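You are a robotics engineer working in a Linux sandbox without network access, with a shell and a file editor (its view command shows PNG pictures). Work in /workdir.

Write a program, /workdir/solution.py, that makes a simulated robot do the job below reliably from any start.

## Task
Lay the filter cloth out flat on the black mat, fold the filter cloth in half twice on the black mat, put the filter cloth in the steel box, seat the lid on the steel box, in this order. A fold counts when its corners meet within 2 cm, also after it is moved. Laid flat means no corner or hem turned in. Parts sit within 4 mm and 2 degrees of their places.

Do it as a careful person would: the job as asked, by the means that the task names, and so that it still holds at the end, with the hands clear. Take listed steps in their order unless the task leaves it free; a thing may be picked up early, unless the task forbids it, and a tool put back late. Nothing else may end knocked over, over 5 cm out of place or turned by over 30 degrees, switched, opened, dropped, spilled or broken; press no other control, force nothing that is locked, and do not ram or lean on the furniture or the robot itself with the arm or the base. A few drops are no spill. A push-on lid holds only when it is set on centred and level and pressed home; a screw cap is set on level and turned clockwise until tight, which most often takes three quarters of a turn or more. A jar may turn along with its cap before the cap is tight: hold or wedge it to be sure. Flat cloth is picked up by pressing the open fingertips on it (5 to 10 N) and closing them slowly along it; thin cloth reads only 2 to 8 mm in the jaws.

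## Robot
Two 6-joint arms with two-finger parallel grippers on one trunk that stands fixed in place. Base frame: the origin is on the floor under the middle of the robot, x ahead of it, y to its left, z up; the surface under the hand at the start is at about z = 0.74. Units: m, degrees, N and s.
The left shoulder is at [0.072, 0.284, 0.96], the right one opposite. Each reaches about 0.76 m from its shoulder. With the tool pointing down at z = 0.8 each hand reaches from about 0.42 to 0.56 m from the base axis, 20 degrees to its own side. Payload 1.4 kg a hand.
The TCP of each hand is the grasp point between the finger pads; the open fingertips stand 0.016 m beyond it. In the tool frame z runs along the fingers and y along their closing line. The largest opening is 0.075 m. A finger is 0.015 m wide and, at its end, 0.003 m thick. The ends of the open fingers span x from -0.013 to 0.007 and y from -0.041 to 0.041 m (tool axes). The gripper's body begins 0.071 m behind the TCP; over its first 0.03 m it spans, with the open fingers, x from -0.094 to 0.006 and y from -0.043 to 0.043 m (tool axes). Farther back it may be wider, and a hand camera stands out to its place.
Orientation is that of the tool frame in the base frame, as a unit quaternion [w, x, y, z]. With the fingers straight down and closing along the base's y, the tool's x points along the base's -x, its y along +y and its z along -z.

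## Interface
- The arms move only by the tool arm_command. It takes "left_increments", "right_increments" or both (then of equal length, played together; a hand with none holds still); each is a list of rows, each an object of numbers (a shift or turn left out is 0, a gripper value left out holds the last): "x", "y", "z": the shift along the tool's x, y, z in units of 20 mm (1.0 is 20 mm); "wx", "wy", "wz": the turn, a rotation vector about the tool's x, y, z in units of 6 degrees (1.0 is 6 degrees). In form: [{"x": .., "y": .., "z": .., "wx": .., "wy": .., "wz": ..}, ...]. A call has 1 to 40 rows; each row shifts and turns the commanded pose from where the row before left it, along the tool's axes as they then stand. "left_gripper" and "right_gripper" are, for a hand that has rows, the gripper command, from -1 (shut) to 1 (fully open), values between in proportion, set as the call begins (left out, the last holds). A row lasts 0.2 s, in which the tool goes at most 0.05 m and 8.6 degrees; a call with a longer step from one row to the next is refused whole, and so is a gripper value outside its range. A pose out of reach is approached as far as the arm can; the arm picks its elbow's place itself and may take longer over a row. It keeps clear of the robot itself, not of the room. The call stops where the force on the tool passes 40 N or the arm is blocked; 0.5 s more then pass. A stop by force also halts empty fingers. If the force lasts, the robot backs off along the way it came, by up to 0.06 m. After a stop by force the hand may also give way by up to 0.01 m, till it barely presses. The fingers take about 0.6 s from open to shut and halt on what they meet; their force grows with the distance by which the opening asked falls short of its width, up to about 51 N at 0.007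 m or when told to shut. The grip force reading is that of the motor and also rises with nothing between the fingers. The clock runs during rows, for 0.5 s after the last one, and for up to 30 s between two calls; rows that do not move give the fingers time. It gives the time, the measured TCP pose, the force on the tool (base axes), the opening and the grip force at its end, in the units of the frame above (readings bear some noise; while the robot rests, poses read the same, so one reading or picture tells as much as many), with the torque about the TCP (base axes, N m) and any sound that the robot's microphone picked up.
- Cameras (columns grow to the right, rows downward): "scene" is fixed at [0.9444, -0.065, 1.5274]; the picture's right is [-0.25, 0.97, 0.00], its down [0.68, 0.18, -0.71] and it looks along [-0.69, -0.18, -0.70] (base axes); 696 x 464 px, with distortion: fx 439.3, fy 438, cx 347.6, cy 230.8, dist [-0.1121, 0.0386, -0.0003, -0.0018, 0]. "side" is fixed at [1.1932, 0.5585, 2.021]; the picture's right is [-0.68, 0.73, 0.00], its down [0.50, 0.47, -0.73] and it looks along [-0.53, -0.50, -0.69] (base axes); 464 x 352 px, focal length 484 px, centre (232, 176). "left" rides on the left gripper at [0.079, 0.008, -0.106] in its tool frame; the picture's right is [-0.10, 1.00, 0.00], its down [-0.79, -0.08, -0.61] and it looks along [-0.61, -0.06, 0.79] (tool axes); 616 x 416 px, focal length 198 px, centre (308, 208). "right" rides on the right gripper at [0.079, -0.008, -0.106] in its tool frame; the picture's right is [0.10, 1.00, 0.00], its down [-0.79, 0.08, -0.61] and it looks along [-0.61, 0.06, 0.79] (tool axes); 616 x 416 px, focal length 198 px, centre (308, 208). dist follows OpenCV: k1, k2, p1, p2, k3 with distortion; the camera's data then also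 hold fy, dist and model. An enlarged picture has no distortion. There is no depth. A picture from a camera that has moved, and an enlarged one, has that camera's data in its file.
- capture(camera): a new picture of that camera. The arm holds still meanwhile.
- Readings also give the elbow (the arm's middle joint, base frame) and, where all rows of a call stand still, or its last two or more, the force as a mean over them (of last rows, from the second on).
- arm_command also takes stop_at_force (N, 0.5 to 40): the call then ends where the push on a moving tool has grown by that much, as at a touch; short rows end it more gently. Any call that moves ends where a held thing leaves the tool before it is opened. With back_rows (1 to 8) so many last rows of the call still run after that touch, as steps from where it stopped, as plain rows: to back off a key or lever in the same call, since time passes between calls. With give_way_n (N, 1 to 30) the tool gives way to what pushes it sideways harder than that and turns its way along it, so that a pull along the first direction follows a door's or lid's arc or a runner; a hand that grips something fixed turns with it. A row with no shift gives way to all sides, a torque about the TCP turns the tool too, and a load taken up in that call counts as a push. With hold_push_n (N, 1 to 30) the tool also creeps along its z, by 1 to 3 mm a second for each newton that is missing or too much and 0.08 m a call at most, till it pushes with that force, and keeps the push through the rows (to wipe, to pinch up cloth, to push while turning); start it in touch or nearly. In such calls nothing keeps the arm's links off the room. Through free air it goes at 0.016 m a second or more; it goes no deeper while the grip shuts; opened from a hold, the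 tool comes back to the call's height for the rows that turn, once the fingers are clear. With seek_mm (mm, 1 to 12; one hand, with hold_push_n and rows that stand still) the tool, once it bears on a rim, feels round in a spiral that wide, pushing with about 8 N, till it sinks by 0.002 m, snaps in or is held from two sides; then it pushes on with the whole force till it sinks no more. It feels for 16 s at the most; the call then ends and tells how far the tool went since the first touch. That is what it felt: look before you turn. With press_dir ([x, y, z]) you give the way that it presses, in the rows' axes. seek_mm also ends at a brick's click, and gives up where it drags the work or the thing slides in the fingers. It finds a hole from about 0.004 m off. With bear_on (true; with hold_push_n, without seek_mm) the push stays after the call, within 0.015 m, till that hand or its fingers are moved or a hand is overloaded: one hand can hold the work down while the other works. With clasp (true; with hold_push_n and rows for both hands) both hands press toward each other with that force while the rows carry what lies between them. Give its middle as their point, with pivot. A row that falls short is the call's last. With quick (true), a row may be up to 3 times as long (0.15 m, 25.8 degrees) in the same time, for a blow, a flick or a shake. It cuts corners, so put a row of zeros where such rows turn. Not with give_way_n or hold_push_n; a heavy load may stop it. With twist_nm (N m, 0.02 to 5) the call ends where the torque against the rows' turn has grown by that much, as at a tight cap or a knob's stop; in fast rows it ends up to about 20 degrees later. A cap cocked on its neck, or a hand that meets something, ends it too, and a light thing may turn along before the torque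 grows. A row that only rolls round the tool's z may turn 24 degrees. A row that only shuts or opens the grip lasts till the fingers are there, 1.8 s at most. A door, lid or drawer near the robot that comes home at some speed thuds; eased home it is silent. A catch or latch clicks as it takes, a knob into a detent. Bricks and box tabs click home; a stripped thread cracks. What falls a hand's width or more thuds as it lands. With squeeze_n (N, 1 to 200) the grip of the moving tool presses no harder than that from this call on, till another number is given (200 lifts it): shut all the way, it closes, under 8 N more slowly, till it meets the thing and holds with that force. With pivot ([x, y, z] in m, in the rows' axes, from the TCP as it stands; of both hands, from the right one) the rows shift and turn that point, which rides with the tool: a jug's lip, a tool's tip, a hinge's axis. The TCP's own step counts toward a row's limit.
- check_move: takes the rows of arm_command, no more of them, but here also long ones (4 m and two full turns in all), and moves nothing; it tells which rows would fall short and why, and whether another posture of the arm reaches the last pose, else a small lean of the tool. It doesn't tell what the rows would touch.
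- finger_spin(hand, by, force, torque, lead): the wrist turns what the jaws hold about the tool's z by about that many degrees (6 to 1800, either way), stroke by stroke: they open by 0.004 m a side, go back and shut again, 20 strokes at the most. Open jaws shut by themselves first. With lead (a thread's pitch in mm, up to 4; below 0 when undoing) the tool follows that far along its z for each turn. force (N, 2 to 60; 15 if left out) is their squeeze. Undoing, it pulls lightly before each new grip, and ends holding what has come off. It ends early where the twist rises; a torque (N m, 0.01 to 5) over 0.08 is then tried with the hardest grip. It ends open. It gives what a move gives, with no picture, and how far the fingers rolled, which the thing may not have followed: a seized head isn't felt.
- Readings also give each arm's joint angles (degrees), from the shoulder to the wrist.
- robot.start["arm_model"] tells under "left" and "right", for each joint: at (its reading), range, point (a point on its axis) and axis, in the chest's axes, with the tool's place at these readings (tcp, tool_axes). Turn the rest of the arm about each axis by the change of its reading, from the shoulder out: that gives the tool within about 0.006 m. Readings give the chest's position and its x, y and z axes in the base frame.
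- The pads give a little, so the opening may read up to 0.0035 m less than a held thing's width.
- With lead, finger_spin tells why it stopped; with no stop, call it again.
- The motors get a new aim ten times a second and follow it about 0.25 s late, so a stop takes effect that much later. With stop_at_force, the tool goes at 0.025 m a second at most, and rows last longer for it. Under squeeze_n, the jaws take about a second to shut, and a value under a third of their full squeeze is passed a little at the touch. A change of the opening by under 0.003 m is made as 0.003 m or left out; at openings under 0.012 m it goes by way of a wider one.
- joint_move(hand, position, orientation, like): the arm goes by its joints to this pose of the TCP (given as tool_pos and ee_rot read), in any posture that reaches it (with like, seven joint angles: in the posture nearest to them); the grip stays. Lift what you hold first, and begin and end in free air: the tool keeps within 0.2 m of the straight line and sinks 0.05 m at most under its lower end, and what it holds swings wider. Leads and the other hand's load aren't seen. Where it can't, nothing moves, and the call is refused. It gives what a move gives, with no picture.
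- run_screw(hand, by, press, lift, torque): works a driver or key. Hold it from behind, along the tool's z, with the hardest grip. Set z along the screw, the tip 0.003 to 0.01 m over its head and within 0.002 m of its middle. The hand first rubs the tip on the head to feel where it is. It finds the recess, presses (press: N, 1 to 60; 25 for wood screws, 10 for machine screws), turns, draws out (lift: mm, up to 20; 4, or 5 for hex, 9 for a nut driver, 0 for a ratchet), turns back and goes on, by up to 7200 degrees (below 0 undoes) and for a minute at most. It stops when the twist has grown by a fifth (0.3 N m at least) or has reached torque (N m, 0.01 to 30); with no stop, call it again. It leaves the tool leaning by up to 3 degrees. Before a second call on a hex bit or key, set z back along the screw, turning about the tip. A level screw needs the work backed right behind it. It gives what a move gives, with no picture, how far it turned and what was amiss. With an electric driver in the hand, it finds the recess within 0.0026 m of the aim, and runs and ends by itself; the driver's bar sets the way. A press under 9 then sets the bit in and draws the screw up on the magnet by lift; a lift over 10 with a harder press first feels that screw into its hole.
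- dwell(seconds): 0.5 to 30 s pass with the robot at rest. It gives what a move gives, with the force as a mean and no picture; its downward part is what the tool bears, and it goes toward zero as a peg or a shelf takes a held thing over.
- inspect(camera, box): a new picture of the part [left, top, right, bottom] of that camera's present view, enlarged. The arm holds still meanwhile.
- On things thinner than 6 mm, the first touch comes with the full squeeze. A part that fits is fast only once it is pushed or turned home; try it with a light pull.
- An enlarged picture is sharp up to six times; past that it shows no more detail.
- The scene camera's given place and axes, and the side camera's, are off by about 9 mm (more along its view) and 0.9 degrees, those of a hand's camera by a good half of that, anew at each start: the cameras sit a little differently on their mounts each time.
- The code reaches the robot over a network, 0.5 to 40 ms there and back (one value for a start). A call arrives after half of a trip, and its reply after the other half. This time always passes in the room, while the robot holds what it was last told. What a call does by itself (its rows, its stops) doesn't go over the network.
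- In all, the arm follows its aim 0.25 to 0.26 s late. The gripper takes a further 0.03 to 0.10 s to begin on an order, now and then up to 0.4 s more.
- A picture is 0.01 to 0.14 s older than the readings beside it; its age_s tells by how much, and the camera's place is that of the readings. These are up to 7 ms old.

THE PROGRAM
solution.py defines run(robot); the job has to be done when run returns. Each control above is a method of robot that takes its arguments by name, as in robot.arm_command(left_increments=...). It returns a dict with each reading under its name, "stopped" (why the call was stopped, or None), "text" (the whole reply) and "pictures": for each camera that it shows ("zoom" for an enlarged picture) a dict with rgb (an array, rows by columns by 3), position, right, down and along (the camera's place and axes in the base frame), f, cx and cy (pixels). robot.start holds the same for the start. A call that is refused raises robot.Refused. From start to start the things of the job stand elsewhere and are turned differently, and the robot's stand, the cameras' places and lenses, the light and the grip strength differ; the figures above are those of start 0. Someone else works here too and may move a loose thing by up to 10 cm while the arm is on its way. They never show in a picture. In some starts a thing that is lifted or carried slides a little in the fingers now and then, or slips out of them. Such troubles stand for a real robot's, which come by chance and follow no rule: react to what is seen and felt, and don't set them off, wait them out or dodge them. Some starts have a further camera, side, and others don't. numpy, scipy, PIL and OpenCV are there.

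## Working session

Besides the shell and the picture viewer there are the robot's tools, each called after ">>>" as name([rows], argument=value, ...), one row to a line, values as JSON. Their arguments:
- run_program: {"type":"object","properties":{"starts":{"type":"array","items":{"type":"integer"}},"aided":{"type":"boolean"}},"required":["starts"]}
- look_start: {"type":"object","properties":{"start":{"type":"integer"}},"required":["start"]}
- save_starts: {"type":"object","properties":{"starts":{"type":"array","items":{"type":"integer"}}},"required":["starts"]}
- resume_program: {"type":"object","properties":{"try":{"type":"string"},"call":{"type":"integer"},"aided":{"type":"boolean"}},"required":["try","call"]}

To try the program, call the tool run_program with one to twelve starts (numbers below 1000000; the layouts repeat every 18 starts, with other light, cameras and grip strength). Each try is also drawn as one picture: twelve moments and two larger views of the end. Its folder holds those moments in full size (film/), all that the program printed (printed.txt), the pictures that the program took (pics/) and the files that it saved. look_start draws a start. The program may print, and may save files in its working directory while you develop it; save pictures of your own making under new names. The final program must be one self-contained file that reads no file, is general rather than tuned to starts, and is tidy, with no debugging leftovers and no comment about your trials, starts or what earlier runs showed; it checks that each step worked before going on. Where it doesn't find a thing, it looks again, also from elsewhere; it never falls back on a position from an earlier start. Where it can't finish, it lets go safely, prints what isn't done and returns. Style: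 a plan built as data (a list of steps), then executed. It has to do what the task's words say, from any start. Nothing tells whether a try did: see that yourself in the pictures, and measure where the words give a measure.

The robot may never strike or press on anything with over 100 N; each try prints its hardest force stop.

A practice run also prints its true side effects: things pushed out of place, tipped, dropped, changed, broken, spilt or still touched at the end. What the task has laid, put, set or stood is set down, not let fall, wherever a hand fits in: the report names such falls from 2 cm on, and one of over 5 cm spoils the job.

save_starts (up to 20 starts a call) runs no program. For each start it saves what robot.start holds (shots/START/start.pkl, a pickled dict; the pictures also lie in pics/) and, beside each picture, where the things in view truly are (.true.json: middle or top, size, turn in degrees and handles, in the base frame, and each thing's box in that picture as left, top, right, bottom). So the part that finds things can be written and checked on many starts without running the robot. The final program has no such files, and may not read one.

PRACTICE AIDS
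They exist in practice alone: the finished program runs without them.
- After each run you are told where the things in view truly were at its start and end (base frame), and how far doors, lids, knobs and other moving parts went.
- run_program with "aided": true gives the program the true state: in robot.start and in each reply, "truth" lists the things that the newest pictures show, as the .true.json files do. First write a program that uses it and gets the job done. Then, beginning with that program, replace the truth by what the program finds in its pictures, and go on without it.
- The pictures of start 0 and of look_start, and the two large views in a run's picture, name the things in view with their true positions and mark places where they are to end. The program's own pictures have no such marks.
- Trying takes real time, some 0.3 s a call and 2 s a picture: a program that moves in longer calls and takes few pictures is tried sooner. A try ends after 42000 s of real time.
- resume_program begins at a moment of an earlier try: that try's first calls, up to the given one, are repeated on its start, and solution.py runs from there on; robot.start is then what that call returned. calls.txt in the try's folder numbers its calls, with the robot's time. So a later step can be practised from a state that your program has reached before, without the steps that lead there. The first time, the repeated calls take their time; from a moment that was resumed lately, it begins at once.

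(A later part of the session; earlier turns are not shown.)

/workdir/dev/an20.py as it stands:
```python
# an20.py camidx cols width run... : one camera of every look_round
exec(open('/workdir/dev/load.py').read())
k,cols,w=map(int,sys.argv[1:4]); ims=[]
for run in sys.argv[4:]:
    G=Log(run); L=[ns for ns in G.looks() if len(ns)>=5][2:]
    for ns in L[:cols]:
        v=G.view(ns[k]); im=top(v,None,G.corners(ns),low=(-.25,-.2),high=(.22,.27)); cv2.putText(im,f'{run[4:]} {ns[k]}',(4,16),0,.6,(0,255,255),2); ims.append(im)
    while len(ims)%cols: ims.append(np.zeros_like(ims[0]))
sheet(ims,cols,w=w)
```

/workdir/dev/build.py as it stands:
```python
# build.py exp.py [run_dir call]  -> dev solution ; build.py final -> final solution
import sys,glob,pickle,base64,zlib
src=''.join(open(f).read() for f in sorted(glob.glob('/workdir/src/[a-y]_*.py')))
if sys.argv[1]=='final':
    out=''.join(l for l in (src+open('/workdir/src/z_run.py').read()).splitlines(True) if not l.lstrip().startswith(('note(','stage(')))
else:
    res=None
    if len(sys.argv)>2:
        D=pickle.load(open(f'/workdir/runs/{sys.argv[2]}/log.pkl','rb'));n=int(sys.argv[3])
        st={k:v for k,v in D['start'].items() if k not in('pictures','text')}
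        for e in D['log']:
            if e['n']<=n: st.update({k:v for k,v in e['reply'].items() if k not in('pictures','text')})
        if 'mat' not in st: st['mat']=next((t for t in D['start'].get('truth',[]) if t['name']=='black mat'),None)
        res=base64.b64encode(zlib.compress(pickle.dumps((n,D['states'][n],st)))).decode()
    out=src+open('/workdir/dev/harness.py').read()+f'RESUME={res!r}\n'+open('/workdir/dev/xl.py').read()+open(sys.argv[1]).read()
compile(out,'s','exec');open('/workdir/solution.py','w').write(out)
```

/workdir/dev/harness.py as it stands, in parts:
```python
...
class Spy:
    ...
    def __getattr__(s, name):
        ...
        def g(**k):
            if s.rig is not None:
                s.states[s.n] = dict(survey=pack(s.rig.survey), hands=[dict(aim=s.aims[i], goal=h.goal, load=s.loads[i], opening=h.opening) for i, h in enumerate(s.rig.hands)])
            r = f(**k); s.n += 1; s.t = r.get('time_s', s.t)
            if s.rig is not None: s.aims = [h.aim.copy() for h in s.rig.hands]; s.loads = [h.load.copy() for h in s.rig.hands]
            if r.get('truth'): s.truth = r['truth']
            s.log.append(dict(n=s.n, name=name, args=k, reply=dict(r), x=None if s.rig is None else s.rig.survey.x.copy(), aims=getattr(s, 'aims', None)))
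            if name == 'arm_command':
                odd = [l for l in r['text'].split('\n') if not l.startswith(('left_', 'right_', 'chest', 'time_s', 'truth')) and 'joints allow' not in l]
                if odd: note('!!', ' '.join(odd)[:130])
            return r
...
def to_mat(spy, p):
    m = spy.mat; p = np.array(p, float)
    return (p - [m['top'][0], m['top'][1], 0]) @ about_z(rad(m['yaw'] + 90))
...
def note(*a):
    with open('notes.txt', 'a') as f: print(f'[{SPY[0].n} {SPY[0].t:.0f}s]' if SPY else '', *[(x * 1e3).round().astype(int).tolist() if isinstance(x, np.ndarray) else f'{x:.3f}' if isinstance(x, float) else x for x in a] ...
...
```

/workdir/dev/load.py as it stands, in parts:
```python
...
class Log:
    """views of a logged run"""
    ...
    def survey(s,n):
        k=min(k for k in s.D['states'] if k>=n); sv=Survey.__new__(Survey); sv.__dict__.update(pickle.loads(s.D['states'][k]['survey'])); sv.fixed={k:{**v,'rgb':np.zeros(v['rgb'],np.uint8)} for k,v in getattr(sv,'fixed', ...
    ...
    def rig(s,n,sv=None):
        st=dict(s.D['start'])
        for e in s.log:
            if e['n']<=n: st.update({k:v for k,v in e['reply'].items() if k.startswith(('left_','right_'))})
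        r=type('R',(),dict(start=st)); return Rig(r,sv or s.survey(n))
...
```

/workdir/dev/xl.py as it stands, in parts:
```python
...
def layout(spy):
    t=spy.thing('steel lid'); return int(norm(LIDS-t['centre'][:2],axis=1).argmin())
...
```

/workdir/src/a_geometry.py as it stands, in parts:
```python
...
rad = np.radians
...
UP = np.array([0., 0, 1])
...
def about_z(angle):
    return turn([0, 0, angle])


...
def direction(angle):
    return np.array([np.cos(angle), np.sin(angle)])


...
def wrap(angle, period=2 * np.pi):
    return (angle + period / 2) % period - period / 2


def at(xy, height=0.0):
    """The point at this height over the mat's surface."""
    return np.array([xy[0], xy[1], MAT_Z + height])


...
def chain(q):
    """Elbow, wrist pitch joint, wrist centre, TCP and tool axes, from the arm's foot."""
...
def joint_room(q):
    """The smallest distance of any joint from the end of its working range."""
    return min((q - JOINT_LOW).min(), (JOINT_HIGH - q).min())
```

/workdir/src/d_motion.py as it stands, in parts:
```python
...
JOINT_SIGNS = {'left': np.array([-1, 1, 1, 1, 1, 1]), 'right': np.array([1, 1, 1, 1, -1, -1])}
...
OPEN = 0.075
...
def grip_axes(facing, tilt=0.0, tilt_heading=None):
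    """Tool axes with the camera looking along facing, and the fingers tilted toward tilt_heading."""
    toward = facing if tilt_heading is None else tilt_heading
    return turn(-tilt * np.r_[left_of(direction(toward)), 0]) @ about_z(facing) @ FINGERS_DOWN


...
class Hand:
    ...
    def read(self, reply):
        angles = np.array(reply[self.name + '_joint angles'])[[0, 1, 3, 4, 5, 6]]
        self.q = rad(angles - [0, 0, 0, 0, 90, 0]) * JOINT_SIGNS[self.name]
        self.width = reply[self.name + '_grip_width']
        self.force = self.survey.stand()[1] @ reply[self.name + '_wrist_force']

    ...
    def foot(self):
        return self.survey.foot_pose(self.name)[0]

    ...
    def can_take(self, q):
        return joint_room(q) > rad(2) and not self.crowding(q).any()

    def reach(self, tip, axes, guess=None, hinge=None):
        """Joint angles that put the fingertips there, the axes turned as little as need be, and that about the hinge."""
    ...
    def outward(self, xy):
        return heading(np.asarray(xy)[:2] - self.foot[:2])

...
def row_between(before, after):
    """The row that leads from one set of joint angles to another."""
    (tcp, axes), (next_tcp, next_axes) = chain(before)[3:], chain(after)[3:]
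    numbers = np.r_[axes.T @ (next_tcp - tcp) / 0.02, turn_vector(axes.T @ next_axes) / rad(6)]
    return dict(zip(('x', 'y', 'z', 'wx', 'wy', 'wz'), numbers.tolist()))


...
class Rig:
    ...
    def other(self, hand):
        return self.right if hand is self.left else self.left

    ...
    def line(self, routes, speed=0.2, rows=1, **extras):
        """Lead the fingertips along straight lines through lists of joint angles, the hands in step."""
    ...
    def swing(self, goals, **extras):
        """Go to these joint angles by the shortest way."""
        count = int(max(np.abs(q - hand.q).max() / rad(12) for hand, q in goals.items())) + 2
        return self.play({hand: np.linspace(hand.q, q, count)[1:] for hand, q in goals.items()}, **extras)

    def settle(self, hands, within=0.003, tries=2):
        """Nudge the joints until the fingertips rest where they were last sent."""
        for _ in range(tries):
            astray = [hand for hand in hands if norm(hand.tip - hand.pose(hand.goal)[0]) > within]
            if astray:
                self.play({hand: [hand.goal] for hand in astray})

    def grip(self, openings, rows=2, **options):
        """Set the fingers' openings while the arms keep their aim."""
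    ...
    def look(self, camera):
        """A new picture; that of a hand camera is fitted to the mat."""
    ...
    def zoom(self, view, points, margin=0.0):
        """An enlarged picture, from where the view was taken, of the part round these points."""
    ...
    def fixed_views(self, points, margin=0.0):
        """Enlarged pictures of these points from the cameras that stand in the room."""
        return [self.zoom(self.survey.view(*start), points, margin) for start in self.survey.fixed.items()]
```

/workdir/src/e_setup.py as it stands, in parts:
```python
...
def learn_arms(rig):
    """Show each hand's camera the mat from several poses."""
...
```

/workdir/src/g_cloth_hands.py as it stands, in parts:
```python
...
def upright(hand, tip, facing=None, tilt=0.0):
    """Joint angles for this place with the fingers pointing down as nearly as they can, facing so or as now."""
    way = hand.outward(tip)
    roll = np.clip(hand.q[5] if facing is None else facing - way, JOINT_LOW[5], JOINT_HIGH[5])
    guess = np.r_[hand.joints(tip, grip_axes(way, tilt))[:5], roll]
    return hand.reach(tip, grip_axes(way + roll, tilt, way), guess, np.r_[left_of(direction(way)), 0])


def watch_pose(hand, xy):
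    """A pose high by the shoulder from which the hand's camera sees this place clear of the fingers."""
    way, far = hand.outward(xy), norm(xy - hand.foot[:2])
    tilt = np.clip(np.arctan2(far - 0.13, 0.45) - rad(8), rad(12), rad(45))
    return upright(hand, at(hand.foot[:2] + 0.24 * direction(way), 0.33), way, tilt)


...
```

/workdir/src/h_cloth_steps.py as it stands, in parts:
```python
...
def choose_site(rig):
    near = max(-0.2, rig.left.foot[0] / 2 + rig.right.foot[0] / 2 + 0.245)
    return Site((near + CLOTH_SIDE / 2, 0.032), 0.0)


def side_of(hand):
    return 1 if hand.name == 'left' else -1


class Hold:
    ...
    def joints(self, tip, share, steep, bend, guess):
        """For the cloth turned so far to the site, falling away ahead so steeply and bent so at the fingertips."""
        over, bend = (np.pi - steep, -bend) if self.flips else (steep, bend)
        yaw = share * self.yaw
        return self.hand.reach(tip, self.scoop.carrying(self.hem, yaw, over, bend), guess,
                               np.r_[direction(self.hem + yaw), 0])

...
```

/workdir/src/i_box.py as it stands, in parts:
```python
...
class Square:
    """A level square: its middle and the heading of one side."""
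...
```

```bash
cd /workdir; for n in 1 2 13 14; do echo "--- $n"; cut -c1-210 runs/010_start$n/notes.txt | grep -v '^  File\|^    \|Traceback\|^$'; done
```

```text
--- 1
[0 0s] 1 {'pull': 0.008, 'bend': 50, 'short': 0.025, 'drop': 0.022, 'last': 75, 'grip': 'corner', 'along': 0}
[19 17s] == area 0.0252 open 0.280 top 0.804 [[-46, 344, 0], [-75, 186, 1], [-76, 129, 1], [-198, 278, -1]]
[24 25s] press l [-77. 129.] in 113 face 23 tilt 0 z-2 off 2,0 F12 |
[26 29s]   widths [20]
[37 47s] == area 0.0353 open 0.380 top 0.768 [[152, -82, 1], [-2, -42, 1], [-104, 237, 19], [39, -11, 2]]
[37 47s] quad sides [340, 80, 161, 277] bulge [44, 7, 18, 22] blunt [2, 0, 2, 2] angle [63, 134, 83, 91]
[37 47s] hem cost 3.910
[43 56s] press l [-98. 244.] in -39 face 51 tilt 0 z-4 off -4,-1 F13 | press r [ -3. -41.] in 61 face -29 tilt 0 z0 off -1,-4 F11 |
[45 60s]   widths [17, 20]
[47 67s] taut 0.284 flips [np.False_, np.False_] [-6, -16]
[50 73s] laid [-116, 172, 754] [-108, -110, 760] [41, 43]
[54 75s] !! left hand out of reach, approached as far as the arm can: row 1 (row 1: the arm would meet the robot's body; short by 0.014 m and 
[61 79s] == area 0.0989 open 0.940 top 0.768 [[203, -112, 3], [-117, -116, 1], [-146, 177, 17], [167, 189, 3]]
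[61 79s] hem cost 3.288
[67 89s] press l [-140.  179.] in -46 face 44 tilt 0 z-3 off 10,6 F20 | press r [-126. -109.] in 40 face 130 tilt 0 z-1 off -9,1 F15 |
[69 93s]   widths [28, 22]
[72 101s] taut 0.271 flips [np.False_, np.False_] [1, 5]
[75 106s] laid [-108, 163, 744] [-118, -103, 750] [42, 35]
[86 115s] == area 0.1010 open 0.960 top 0.759 [[194, -115, 4], [-118, -117, 1], [-143, 185, 2], [169, 173, 1]]
[86 115s] hem cost 3.108
[92 125s] press l [-143.  185.] in -44 face 46 tilt 0 z-3 off 8,2 F21 | press r [-125. -120.] in 41 face 131 tilt 0 z-1 off -9,2 F19 |
[94 129s]   widths [25, 22]
[96 136s] taut 0.273 flips [np.False_, np.False_] [-1, 4]
[99 141s] laid [-110, 166, 742] [-120, -107, 749] [41, 34]
[110 150s] == area 0.1034 open 0.980 top 0.757 [[184, -123, 4], [-126, -114, 1], [-137, 189, 2], [182, 199, 9]]
<run_path>.Failed: the cloth does not lie flat
--- 2
[0 0s] 2 {'pull': 0.008, 'bend': 50, 'short': 0, 'drop': 0.018, 'last': 75, 'grip': 'side', 'along': 0}
[19 16s] == area 0.0256 open 0.270 top 0.788 [[-64, 402, 1], [-25, 284, -1], [-64, 212, -1], [-222, 347, -1]]
[24 25s] press l [-224.  347.] in -28 face 62 tilt 0 z-3 off -5,-1 F17 |
[26 30s]   widths [24]
[37 48s] == area 0.0360 open 0.400 top 0.777 [[-26, -12, 17], [64, -84, 6], [-23, -6, 15], [-148, 225, 5]]
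[37 48s] hem cost 7.529
[43 58s] press l [-168.  239.] in -47 face 43 tilt 0 z-2 off -4,-1 F12 | press r [ 66. -84.] in 112 face 22 tilt 18 z2 off 1,2 F10 |
[45 62s]   widths [24, 24]
[49 73s] taut 0.424 flips [np.False_, np.False_] [2, -67]
[52 79s] laid [-195, 247, 753] [-175, -176, 765] [41, 47]
[55 80s] !! left hand out of reach, approached as far as the arm can: row 1 (row 1: the arm can't take that pose from this posture; short by 0
[63 87s] == area 0.0542 open 0.550 top 0.768 [[22, 45, 5], [-175, -187, 13], [-35, 61, 2], [-234, 227, -1]]
[63 87s] hem cost 2.209
[69 97s] press l [-235.  227.] in -65 face 25 tilt 0 z-3 off -5,-3 F10 | press r [22. 48.] in 169 face 79 tilt 22 z2 off 1,2 F12 |
[71 101s]   widths [20, 20]
[74 109s] !! left hand out of reach, approached as far as the arm can: row 1 (row 1: the arm is stretched; short by 0.015 m and 1.0 degrees)
[75 113s] !! stops so far: 1 stopped in row 15 (left hand): the arm was blocked; the commanded pose is now the measured one
[76 114s] !! stops so far: 1
[77 116s] !! stops so far: 1
[78 120s] !! stops so far: 1
[79 121s] !! stops so far: 1
[80 124s] !! stops so far: 1
[81 127s] !! stops so far: 1
[87 127s] == area 0.0324 open 0.370 top 0.799 [[-67, -55, 5], [200, -174, 4], [128, 114, 1], [133, -138, 2]]
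[87 127s] quad sides [215, 287, 281, 39] bulge [76, 33, 16, 10] blunt [1, 8, 2, 2] angle [125, 56, 88, 59]
[87 127s] hem cost 10.509
[88 130s] !! right hand out of reach, approached as far as the arm can: row 2 (row 2: joint 4 at its end (1 is at the shoulder); short by 0.012
[89 131s] !! stops so far: 1
[95 131s] == area 0.0324 open 0.370 top 0.799 [[-67, -55, 5], [200, -174, 4], [128, 114, 1], [133, -138, 2]]
[95 131s] quad sides [214, 287, 281, 39] bulge [76, 33, 16, 10] blunt [1, 7, 2, 1] angle [125, 57, 86, 62]
<run_path>.Failed: the cloth does not lie flat
--- 13
[0 0s] 13 {'pull': 0.008, 'bend': 50, 'short': 0.025, 'drop': 0.022, 'last': 75, 'grip': 'corner', 'along': 0}
[19 16s] == area 0.0230 open 0.250 top 0.793 [[-16, 360, 1], [22, 217, -1], [-13, 153, 1], [-126, 292, -1]]
[24 25s] press l [-13. 154.] in 132 face 42 tilt 0 z1 off 2,1 F14 |
[26 29s]   widths [21]
[37 46s] == area 0.0359 open 0.400 top 0.778 [[68, -96, 1], [-75, -45, 14], [-171, 215, 27], [10, 26, 9]]
[37 46s] hem cost 8.301
[43 55s] press l [-171.  232.] in -46 face 44 tilt 0 z-1 off -5,-5 F18 | press r [ 97. -33.] in 175 face 85 tilt 24 z-0 off 1,3 F12 |
[45 63s]   widths [0, 24]
[51 70s] press l [-174.  228.] in -46 face 44 tilt 0 z-1 off -7,-2 F15 |
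[53 74s]   widths [0]
[59 81s] press l [-174.  228.] in -46 face 44 tilt 0 z-1 off -5,-4 F18 |
[61 86s]   widths [27]
[65 95s] taut 0.404 flips [np.True_, np.True_] [-89, -55]
[68 103s] laid [-173, 233, 751] [-172, -169, 753] [32, 33]
[79 112s] == area 0.0515 open 0.530 top 0.763 [[-131, -213, 21], [-9, -19, 3], [-213, 214, 7], [31, 41, 9]]
[79 112s] quad sides [277, 279, 67, 377] bulge [6, 4, 13, 5] blunt [5, 2, 2, 2] angle [50, 102, 116, 139]
[79 112s] hem cost 2.713
[85 122s] !! stops so far: 1, the hardest at 41 N stopped in row 4 (right hand): the force on the tool passed its limit at 41 N (the readings a
[85 122s] press l [27. 47.] in -173 face -83 tilt 10 z2 off -1,0 F2 | press r [-134. -209.] in 122 face 32 tilt 0 z46 off 3,-0 F8 |
[86 125s] !! stops so far: 1, the hardest at 41 N
[87 126s] !! stops so far: 1, the hardest at 41 N
[87 126s]   widths [27, 0]
[88 127s] !! stops so far: 1, the hardest at 41 N
[89 129s] !! stops so far: 1, the hardest at 41 N
[91 131s] !! stops so far: 1, the hardest at 41 N
[92 133s] !! stops so far: 2, the hardest at 43 N stopped in row 7 (right hand): the force on the tool passed its limit at 43 N (the readings a
[93 134s] !! stops so far: 2, the hardest at 43 N
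[93 134s] press r [-135. -223.] in 122 face 32 tilt 0 z46 off 10,8 F18 |
[94 136s] !! stops so far: 2, the hardest at 43 N
[95 138s] !! stops so far: 2, the hardest at 43 N
[95 138s]   widths [0]
[96 139s] !! stops so far: 2, the hardest at 43 N
[97 140s] !! stops so far: 2, the hardest at 43 N
[99 142s] !! stops so far: 2, the hardest at 43 N
[100 144s] !! stops so far: 3, the hardest at 43 N stopped in row 7 (right hand): the force on the tool passed its limit at 41 N (the readings a
[101 145s] !! stops so far: 3, the hardest at 43 N
[101 145s] press r [-133. -217.] in 122 face 32 tilt 0 z45 off 1,15 F17 |
[102 148s] !! stops so far: 3, the hardest at 43 N
[103 150s] !! stops so far: 3, the hardest at 43 N
[103 150s]   widths [0]
[104 151s] !! stops so far: 3, the hardest at 43 N
[105 152s] !! stops so far: 3, the hardest at 43 N
[106 154s] !! stops so far: 3, the hardest at 43 N
[107 158s] !! stops so far: 3, the hardest at 43 N
[113 158s] == area 0.0535 open 0.550 top 0.766 [[-137, -222, 7], [-9, -19, 2], [-208, 215, 15], [28, 37, 11]]
[113 158s] quad sides [270, 286, 28, 413] bulge [16, 7, 1, 24] blunt [3, 5, 1, 1] angle [55, 97, 124, 111]
[113 158s] hem cost 7.365
[114 162s] !! stops so far: 3, the hardest at 43 N
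[117 164s] !! stops so far: 3, the hardest at 43 N
[118 166s] !! stops so far: 3, the hardest at 43 N
[119 167s] !! stops so far: 3, the hardest at 43 N
[119 167s] press l [-196.  224.] in -70 face 20 tilt 0 z-2 off 6,-8 F12 | press r [-186. -163.] in 18 face 108 tilt 0 z-3 off -10,-1 F24 |
[120 170s] !! stops so far: 3, the hardest at 43 N
[121 171s] !! stops so far: 3, the hardest at 43 N
[121 171s]   widths [30, 24]
[122 176s] !! stops so far: 3, the hardest at 43 N
[123 178s] !! stops so far: 3, the hardest at 43 N
[124 179s] !! stops so far: 3, the hardest at 43 N
[124 179s] taut 0.371 flips [np.False_, np.False_] [25, 27]
[127 185s] !! left hand out of reach, approached as far as the arm can: row 22 (row 22: the arm would meet the robot's body; short by 0.005 m an
[128 186s] !! stops so far: 3, the hardest at 43 N
[129 189s] !! stops so far: 3, the hardest at 43 N
[130 190s] !! stops so far: 3, the hardest at 43 N
[131 193s] !! stops so far: 3, the hardest at 43 N
[132 197s] !! stops so far: 3, the hardest at 43 N
[138 197s] == area 0.0530 open 0.540 top 0.762 [[-118, -204, 7], [-20, -21, 2], [-212, 217, 10], [14, 35, 16]]
<run_path>.Failed: the cloth does not lie flat
--- 14
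[0 0s] 14 {'pull': 0.008, 'bend': 50, 'short': 0, 'drop': 0.018, 'last': 75, 'grip': 'side', 'along': 0}
[19 17s] == area 0.0325 open 0.290 top 0.789 [[-82, 459, 1], [-53, 309, 17], [-72, 262, -1], [-227, 368, -1]]
[24 26s] press l [-72. 263.] in 148 face -122 tilt 0 z-4 off 7,2 F13 |
[26 30s]   widths [21]
[37 48s] == area 0.0425 open 0.430 top 0.776 [[219, -64, 1], [139, 55, 10], [-105, 243, 14], [17, -48, 1]]
[37 48s] quad sides [25, 426, 203, 296] bulge [2, 40, 47, 27] blunt [2, 4, 1, 5] angle [106, 104, 87, 84]
[37 48s] hem cost 5.266
[43 58s] press l [-102.  249.] in -45 face 45 tilt 0 z-4 off -6,-2 F12 | press r [ 19. -59.] in 89 face -1 tilt 0 z-0 off -0,0 F14 |
[45 63s]   widths [18, 24]
[48 71s] taut 0.302 flips [np.False_, np.False_] [0, -44]
[51 77s] laid [-116, 182, 755] [-109, -117, 760] [41, 42]
[55 80s] !! left hand out of reach, approached as far as the arm can: row 1 (row 1: the arm would meet the robot's body; short by 0.015 m and 
[62 84s] == area 0.0993 open 0.950 top 0.758 [[161, -155, 1], [182, 166, 3], [-134, 199, 1], [-113, -121, 1]]
[62 84s] quad sides [316, 322, 291, 316] bulge [7, 2, 11, 11] blunt [1, 2, 2, 0] angle [91, 91, 88, 118]
[62 84s] hem cost 0.902
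[68 94s] press l [182. 165.] in -140 face -50 tilt 24 z-3 off -8,4 F11 | press r [ 161. -154.] in 131 face 41 tilt 10 z-0 off 1,2 F11 |
[70 98s]   widths [18, 18]
[73 104s] taut 0.301 flips [np.True_, np.True_] [5, 4]
[76 110s] laid [-107, 178, 743] [-116, -116, 750] [45, 36]
[87 119s] == area 0.1042 open 0.990 top 0.756 [[-128, -130, 11], [-114, 186, 2], [211, 174, 2], [185, -145, 14]]
[87 119s] quad sides [322, 311, 314, 317] bulge [2, 3, 11, 5] blunt [2, 1, 2, 5] angle [94, 90, 108, 99]
[87 119s] fold plan 3.180
[93 136s] press l [211. 173.] in -138 face -48 tilt 30 z-2 off -10,3 F12 | press r [ 190. -134.] in 158 face 68 tilt 24 z2 off -3,0 F12 |
[95 140s]   widths [18, 18]
[96 146s] mid [57, 170, 876] [29, -122, 882]
[99 150s] folded [-94, 169, 746] [-125, -118, 748] for [-99, 181, 752] [-117, -119, 752] goals [-110, 189] [-127, -128] [48, 41]
[110 159s] == area 0.0504 open 0.490 top 0.759 [[-133, -131, 2], [-110, 187, 3], [-116, 183, 6], [-144, -137, 1]]
[110 159s] fold plan 7.649
[111 174s] !! right hand out of reach, approached as far as the arm can: row 6 (row 6: the arm would meet the other arm; short by 0.012 m and 0.
<run_path>.Failed: the corners cannot be taken
```

```bash
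cd /workdir && python3 dev/an20.py 0 4 300 010_start{1,2,4,5,7,8} && cp dev/t.png dev/t2.png && python3 dev/an20.py 0 4 300 010_start{9,10,12,13,14,17} && python3 -c "
import cv2,numpy as np
a,b=cv2.imread('dev/t2.png'),cv2.imread('dev/t.png'); im=np.hstack([a,b]); cv2.imwrite('dev/t.png',cv2.resize(im,None,fx=.8,fy=.8,interpolation=cv2.INTER_AREA))"
```

```text
(no output)
```

View /workdir/dev/t.png

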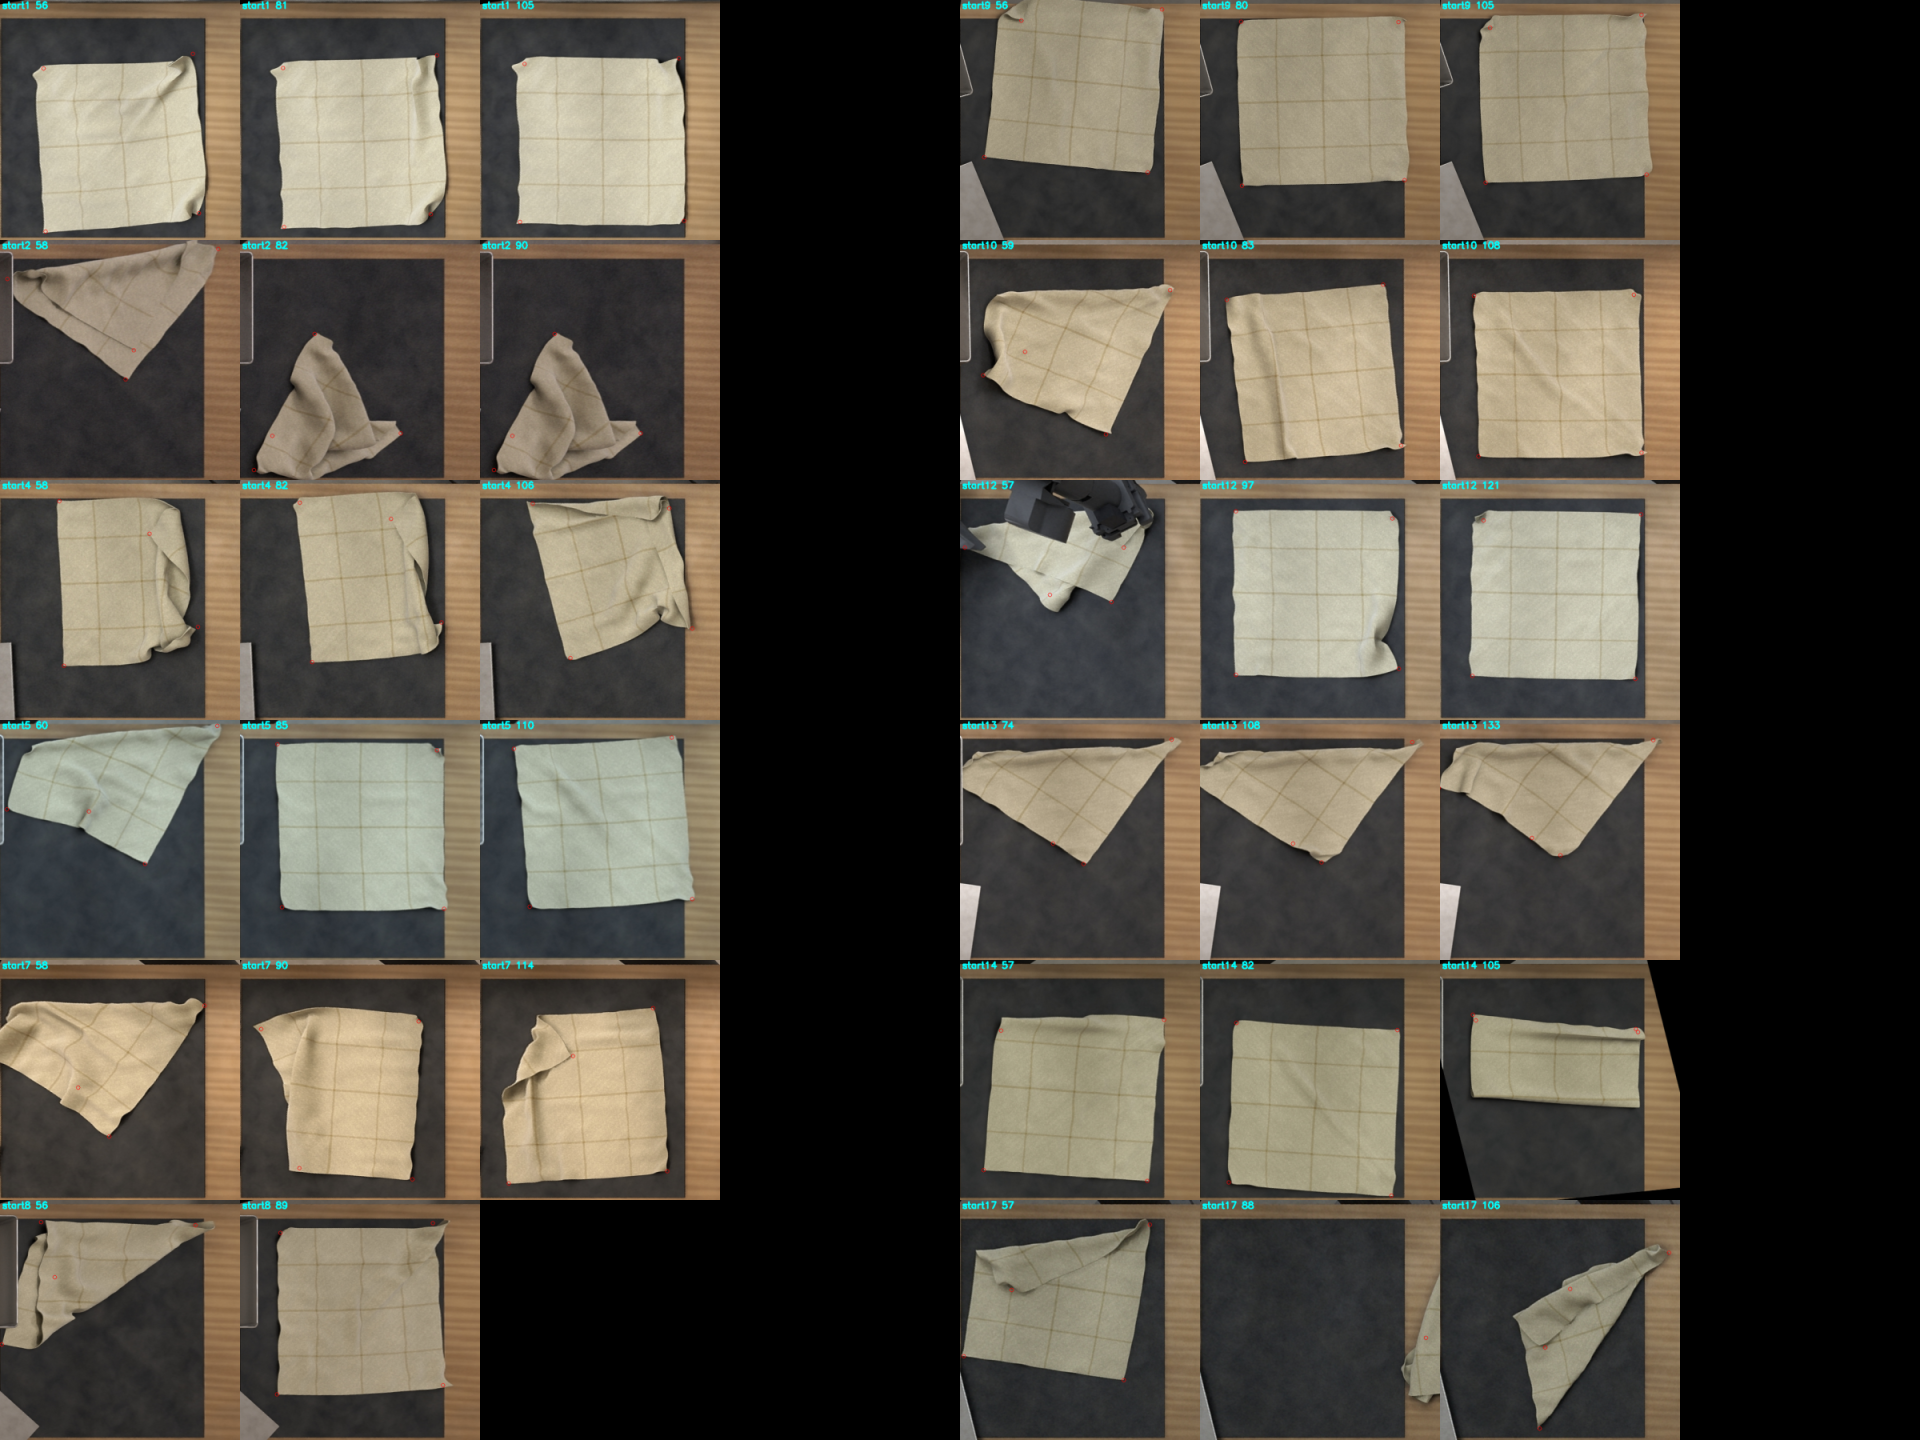

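```bash
cd /workdir && cat > dev/an21.py <<'E'
exec(open('/workdir/dev/load.py').read())
G=Log(sys.argv[1]); a,b=int(sys.argv[2]),int(sys.argv[3])
for e in G.log:
    if a<=e['n']<=b and e['name']=='arm_command':
        st=G.D['states'].get(e['n']); rig=G.rig(e['n'])
        nxt=next((x for x in G.log if x['n']>e['n']),None)
        odd=[l for l in e['reply']['text'].split('\n') if 'reach' in l or 'stopped' in l]
        print(e['n'],len(e['args'].get('left_increments',e['args'].get('right_increments'))),'t',e['reply']['time_s'],' | '.join(f"{np.degrees(h.q).round().astype(int)} d{np.degrees(am-h.q).round(1)}" for h,am in zip(rig.hands,nxt['aims'] if nxt['name']!='arm_command' else e['aims'])),*odd)
E
python3 dev/an21.py 010_start1 50 69; python3 dev/an21.py 010_start2 52 75
```

```text
50 23 t 72.9 [-22  25 160 -44 -16  72] d[-0.2  0.8  1.1 -0.9  2.7 -0.3] | [ -3  22 161 -36  34 -53] d[ 0.5  1.7  0.9  0.5 -2.7  0.3]
53 2 t 74.1 [-22  25 160 -45 -15  72] d[-0.3  0.7  0.8 -0.8  1.5 -0.3] | [ -3  22 161 -38  35 -52] d[ 0.1  2.1  0.6  2.3 -3.2 -0.2]
54 13 t 75.0 [-22  25 160 -45 -15  72] d[ -9.   -7.2 -45.5  91.8  17.2  -9.4] | [ -4  20 161 -33  35 -51] d[ 19.1  -4.6 -42.1  79.9 -32.    3.8] left hand out of reach, approached as far as the arm can: row 1 (row 1: the arm would meet the robot's body; short by 0.014 m and 2.0 degrees)
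55 17 t 78.9 [-46 -24 104  67   4   2] d[ 3.4 -0.1 -4.6  4.9 -2.8 -4.3] | [ 33 -20  96  74   5  -1] d[ 0.6 -0.8 -0.9  0.9 -1.3  0.8]
62 17 t 84.0 [-32  21 112  43   2  75] d[ 1.1 -0.4 -1.3  1.9 -2.5 -0.4] | [ 32   9 127  43   4  94] d[-0.3  1.   0.7 -1.4 -0.3  0.9]
65 5 t 86.3 [-34  29 123  25   2  77] d[ 0.1 -1.6  1.8  1.3 -2.4 -0.6] | [ 34  20 135  24   4  93] d[ 0.4  0.9  0.6 -1.2  1.1 -0.8]
66 3 t 87.5 [-34  30 123  23   2  76] d[ 0.5  0.8  2.5 -0.4 -2.2 -1.6] | [ 34  22 136  21   4  93] d[ 0.4  2.2  0.6 -2.9  1.1 -0.4]
67 3 t 88.6 [-34  30 123  24   2  76] d[ 0.6  2.2  3.4  2.3  0.8 -1.7] | [ 34  22 136  21   4  93] d[ 0.3  3.4  1.2 -2.5  2.2  1.1]
68 5 t 91.7 [-33  30 123  22   2  76] d[ 0.4  2.   3.5  4.3  1.5 -1.7] | [ 34  22 136  17   5  94] d[0.3 3.2 1.3 1.4 2.  0.3]
69 3 t 92.9 [-33  30 123  22   1  76] d[ 0.5 -3.4  2.   5.8 -1.3 -1.6] | [ 33  20 135  22   5  93] d[-0.2 -1.3 -0.9  1.5  0.9 -0.6]
52 23 t 78.8 [  0  24 157 -32 -31  55] d[-0.5 -0.8  0.6 -2.3  1.4 -0.9] | [ -8  22 166 -50  21 -51] d[-0.2  0.9  1.6  2.6 -3.3  1.6]
55 2 t 80.2 [  1  24 157 -32 -31  55] d[-0.6 -0.9  0.5 -2.2  1.4 -0.8] | [ -8  22 166 -52  22 -51] d[-0.3  1.1  1.4  4.4 -4.6  1.5] left hand out of reach, approached as far as the arm can: row 1 (row 1: the arm can't take that pose from this posture; short by 0.0 m and 3.0 degrees)
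56 14 t 83.6 [-12  19 115  49  -5  48] d[-2.4 -1.7  1.8 -1.2  3.   0.9] | [  4  18 116  48   0 -45] d[ 0.3  0.9 -1.   1.1 -1.1  0.9]
57 14 t 87.0 [-26 -25 103  68  -8  -3] d[-8.7 -4.5  2.7 -0.8  6.   3.5] | [ 29 -28 105  68   0   0] d[ 0.8 -0.8 -1.   1.3 -1.1  0.9]
64 15 t 91.8 [-21  17 117  48  -6  50] d[-2.6 -1.   3.2 -3.6  3.4  2.7] | [26 69 25 70 20 50] d[-0.3  0.4  1.7 -1.5  0.9  0.9]
67 6 t 94.2 [-22  27 124  31  -6  50] d[-2.   0.1  2.4 -3.9  3.3  1.9] | [27 76 30 63 19 50] d[ 0.5  0.7  1.4 -1.8 -1.2 -0.6]
68 4 t 95.6 [-22  30 124  28  -6  50] d[-1.9 -0.1  2.9 -4.5  3.3  1.9] | [27 76 32 60 18 50] d[ 0.4  1.7  1.5 -1.8 -1.   1. ]
69 3 t 96.7 [-22  30 124  28  -6  50] d[-1.9  1.   3.4 -5.8  5.1  1.7] | [27 76 34 59 18 50] d[ 0.5  4.8  1.6  2.2 -1.9  0.9]
70 5 t 99.8 [-23  30 124  26  -7  51] d[-1.5  1.   3.4 -4.   6.3  1. ] | [27 76 34 62 19 50] d[ 0.1  4.8  1.7 -0.2 -3.   1. ]
71 3 t 101.0 [-23  28 124  29  -6  51] d[-1.5 -2.7  2.4 -0.6  3.5  1.2] | [27 77 30 62 19 50] d[-0.5  0.6  0.  -1.9 -1.6  1. ]
72 23 t 106.4 [-13  46  44  26 -22 -45] d[-1.3 -3.8  5.9 -5.4  1.  -2.6] | [ -1  38  73 -19  51  21] d[-0.5  1.6 -1.8 -1.4 -0.9 -0.6]
73 5 t 108.2 [-11  58  20  44 -26 -45] d[-0.7 -6.7  7.  -0.7  2.7 -2.4] | [ -2  39  72 -19  54  21] d[-1.3  1.3 -1.3 -1.3 -0.   1.1]
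74 5 t 109.0 [-11  57  17  44 -26 -45] d[-0.5 -9.1 11.8 -3.1  3.6 -2.9] | [ -2  39  72 -19  54  21] d[-2.5  1.3 -1.6  1.4  0.9  1.1] left hand out of reach, approached as far as the arm can: row 1 (row 1: the arm is stretched; short by 0.015 m and 1.0 degrees)
75 15 t 113.2 [-25  76  18  57  -8 -40] d[0.4 1.2 8.8 6.1 6.9 0.5] | [ -1  41  72 -14  57  21] d[-2.4 -1.  -1.4 -6.1 -3.3  1.2] stopped in row 15 (left hand): the arm was blocked; the commanded pose is now the measured one
```

```bash
cd /workdir
python3 - <<'E'
p='/workdir/dev/harness.py'; s=open(p).read()
s=s.replace("if not l.startswith(('left_', 'right_', 'chest', 'time_s', 'truth'))","if not l.startswith(('left_', 'right_', 'chest', 'time_s', 'truth', 'stops so far'))")
open(p,'w').write(s)
E
cat > dev/x8.py <<'E'
def resync(rig,h,q):
    tcp,A=chain(q); 
def jm(rig,h,q):
    tcp,A=chain(q)[3:]; x,y,z,w=Rotation.from_matrix(A).as_quat()
    d=np.degrees(q*JOINT_SIGNS[h.name])+[0,0,0,0,90,0]
    r=rig.robot.joint_move(hand=h.name,position=(rig.survey.foot[h.name]+tcp).tolist(),orientation=[w,x,y,z],like=np.insert(d,2,0).tolist())
    for k in rig.hands: k.read(r)
    h.aim=q.copy(); rig.robot.aims=[k.aim.copy() for k in rig.hands]
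    note('jm',np.degrees(h.aim-h.q).round(1).tolist(),[l for l in r['text'].split('\n') if not l.startswith(('left_','right_','chest','truth'))])
def D(rig,tag): note(tag,*[np.degrees(h.aim-h.q).round(1).tolist() for h in rig.hands])
def lidtruth(rig,tag):
    spy=rig.robot; t=next((t for e in spy.log[::-1][:6] for t in e['reply'].get('truth') or [] if t['name']=='steel lid'),None); b=next((t for e in spy.log[::-1][:30] for t in e['reply'].get('truth') or [] if t['name']=='steel box'),None)
    note(tag,'lid',to_mat(spy,t['centre']),t['yaw'],'tilt',t['tilt'],t['foot_top_z'],'box',to_mat(spy,b['centre']),b['yaw'],'tip',rig.right.tip,rig.right.force.round().tolist(),rig.right.width)
    return Square(to_mat(spy,t['centre']),rad(t['yaw']-spy.mat['yaw'])),Square(to_mat(spy,b['centre']),rad(b['yaw']-spy.mat['yaw']))
def experiment(spy,rig,resumed):
    n=layout(spy); rng=np.random.default_rng(n); L,R=rig.hands
    learn_arms(rig); site=choose_site(rig)
    rig.swing({h:upright(h,at(h.foot[:2]+.36*direction(-side_of(h)*.2),.12),-side_of(h)*.2) for h in rig.hands}); D(rig,'before')
    jm(rig,L,L.aim.copy()); jm(rig,R,R.q.copy()); rig.grip({L:OPEN,R:OPEN}); D(rig,'after')
    out=[]
    for k in range(160):
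        h=rig.hands[k%2]; y=rng.uniform(-.22,.22); x=h.foot[0]+rng.uniform(.2,.3); z=rng.choice([.005,.005,.03,.08,.14])
        way=h.outward((x,y)); facing=way+rng.uniform(-1.9,1.9); A=grip_axes(facing,rad(rng.uniform(0,50)),rng.uniform(-1.6,1.6))
        Q=[h.joints(at((x+d,y),z),A) for d in np.linspace(.1,-.08,37)]
        if joint_room(Q[0])<0: continue
        rows=[row_between(a,b) for a,b in zip([h.aim]+Q,Q)]
        try: r=spy.robot.check_move(**{h.name+'_increments':rows})
        except spy.Refused as e: out.append((h.name,Q,str(e))); continue
        out.append((h.name,Q,r['text']))
    spy.extra=out
    rig.swing({L:watch_pose(L,np.array([0,-.1])),R:watch_pose(R,np.array([.05,-.32]))}); D(rig,'watch')
    rig.look('right'); rig.fixed_views([at((.05,-.3))],.3); lid,box=lidtruth(rig,'start')
    rig.fixed_views([at(lid.middle)],.15); rig.fixed_views([at(box.middle,.03)],.13); v=rig.look('right'); rig.zoom(v,[at(lid.middle)],.15); rig.zoom(v,[at(box.middle,.03)],.13)
    way=R.outward(lid.middle); yaw=wrap(box.yaw-lid.yaw,np.pi/2)
    for tilt in rad(np.arange(0,55,2.)):
        A=grip_axes(way,tilt); tip=at(lid.middle,.026)+.012*A[:,2]
        if R.can_take(R.joints(tip+.02*UP,A)): break
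    note('tilt',np.degrees(tilt),'yaw',np.degrees(yaw))
    rig.line({R:[R.reach(tip-.06*A[:,2]+.02*UP,A)]},openings={R:.06}); v=rig.look('right'); rig.zoom(v,[at(lid.middle,.02)],.04)
    rig.line({R:[R.reach(tip,A)]},speed=.08); rig.settle([R],.0015); rig.fixed_views([at(lid.middle,.02)],.04); lidtruth(rig,'at knob')
    rig.grip({R:0},rows=5,squeeze_n=200); rig.look('right'); lidtruth(rig,'gripped')
    off=R.tip-at(lid.middle); A=R.pose()[1]
    def pose(xy,z,turned): return R.reach(at(xy,z)+about_z(turned)@off,about_z(turned)@A,R.q)
    rig.line({R:[pose(lid.middle-.02*direction(way),.03,0),pose(lid.middle-.05*direction(way),.085,0)]},speed=.1); rig.look('right'); rig.fixed_views([R.tip],.13); lidtruth(rig,'lifted')
    aim=box.middle.copy(); rig.line({R:[pose((aim+lid.middle)/2,.085,yaw/2),pose(aim,.07,yaw)]},speed=.12); rig.look('right'); rig.fixed_views([at(box.middle,.05)],.13); now,box=lidtruth(rig,'over')
    err=np.array([(0,0),(.002,0),(0,.004),(.006,0),(.003,.003),(0,-.006)][n%6]); note('meant error',err)
    aim+=box.middle+err-now.middle; yaw+=wrap(box.yaw-now.yaw,np.pi/2)
    rig.line({R:[pose(aim,.062,yaw)]},rows=3); rig.settle([R],.001); rig.look('right'); lidtruth(rig,'near')
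    rig.line({R:[pose(aim,.038,yaw)]},speed=.03); rig.look('right'); lidtruth(rig,'down')
    rig.grip({R:.06},rows=4); rig.look('right'); lidtruth(rig,'open')
    t,A=R.pose(); rig.line({R:[R.reach(t-.03*A[:,2]+.03*UP,A,R.q)]},speed=.1); rig.look('right')
    rig.swing({R:watch_pose(R,box.middle)}); rig.fixed_views([at(box.middle,.05)],.13); v=rig.look('right'); rig.zoom(v,[at(box.middle,.05)],.13); lidtruth(rig,'end')
E
python3 dev/build.py dev/x8.py
```

```text
(no output)
```

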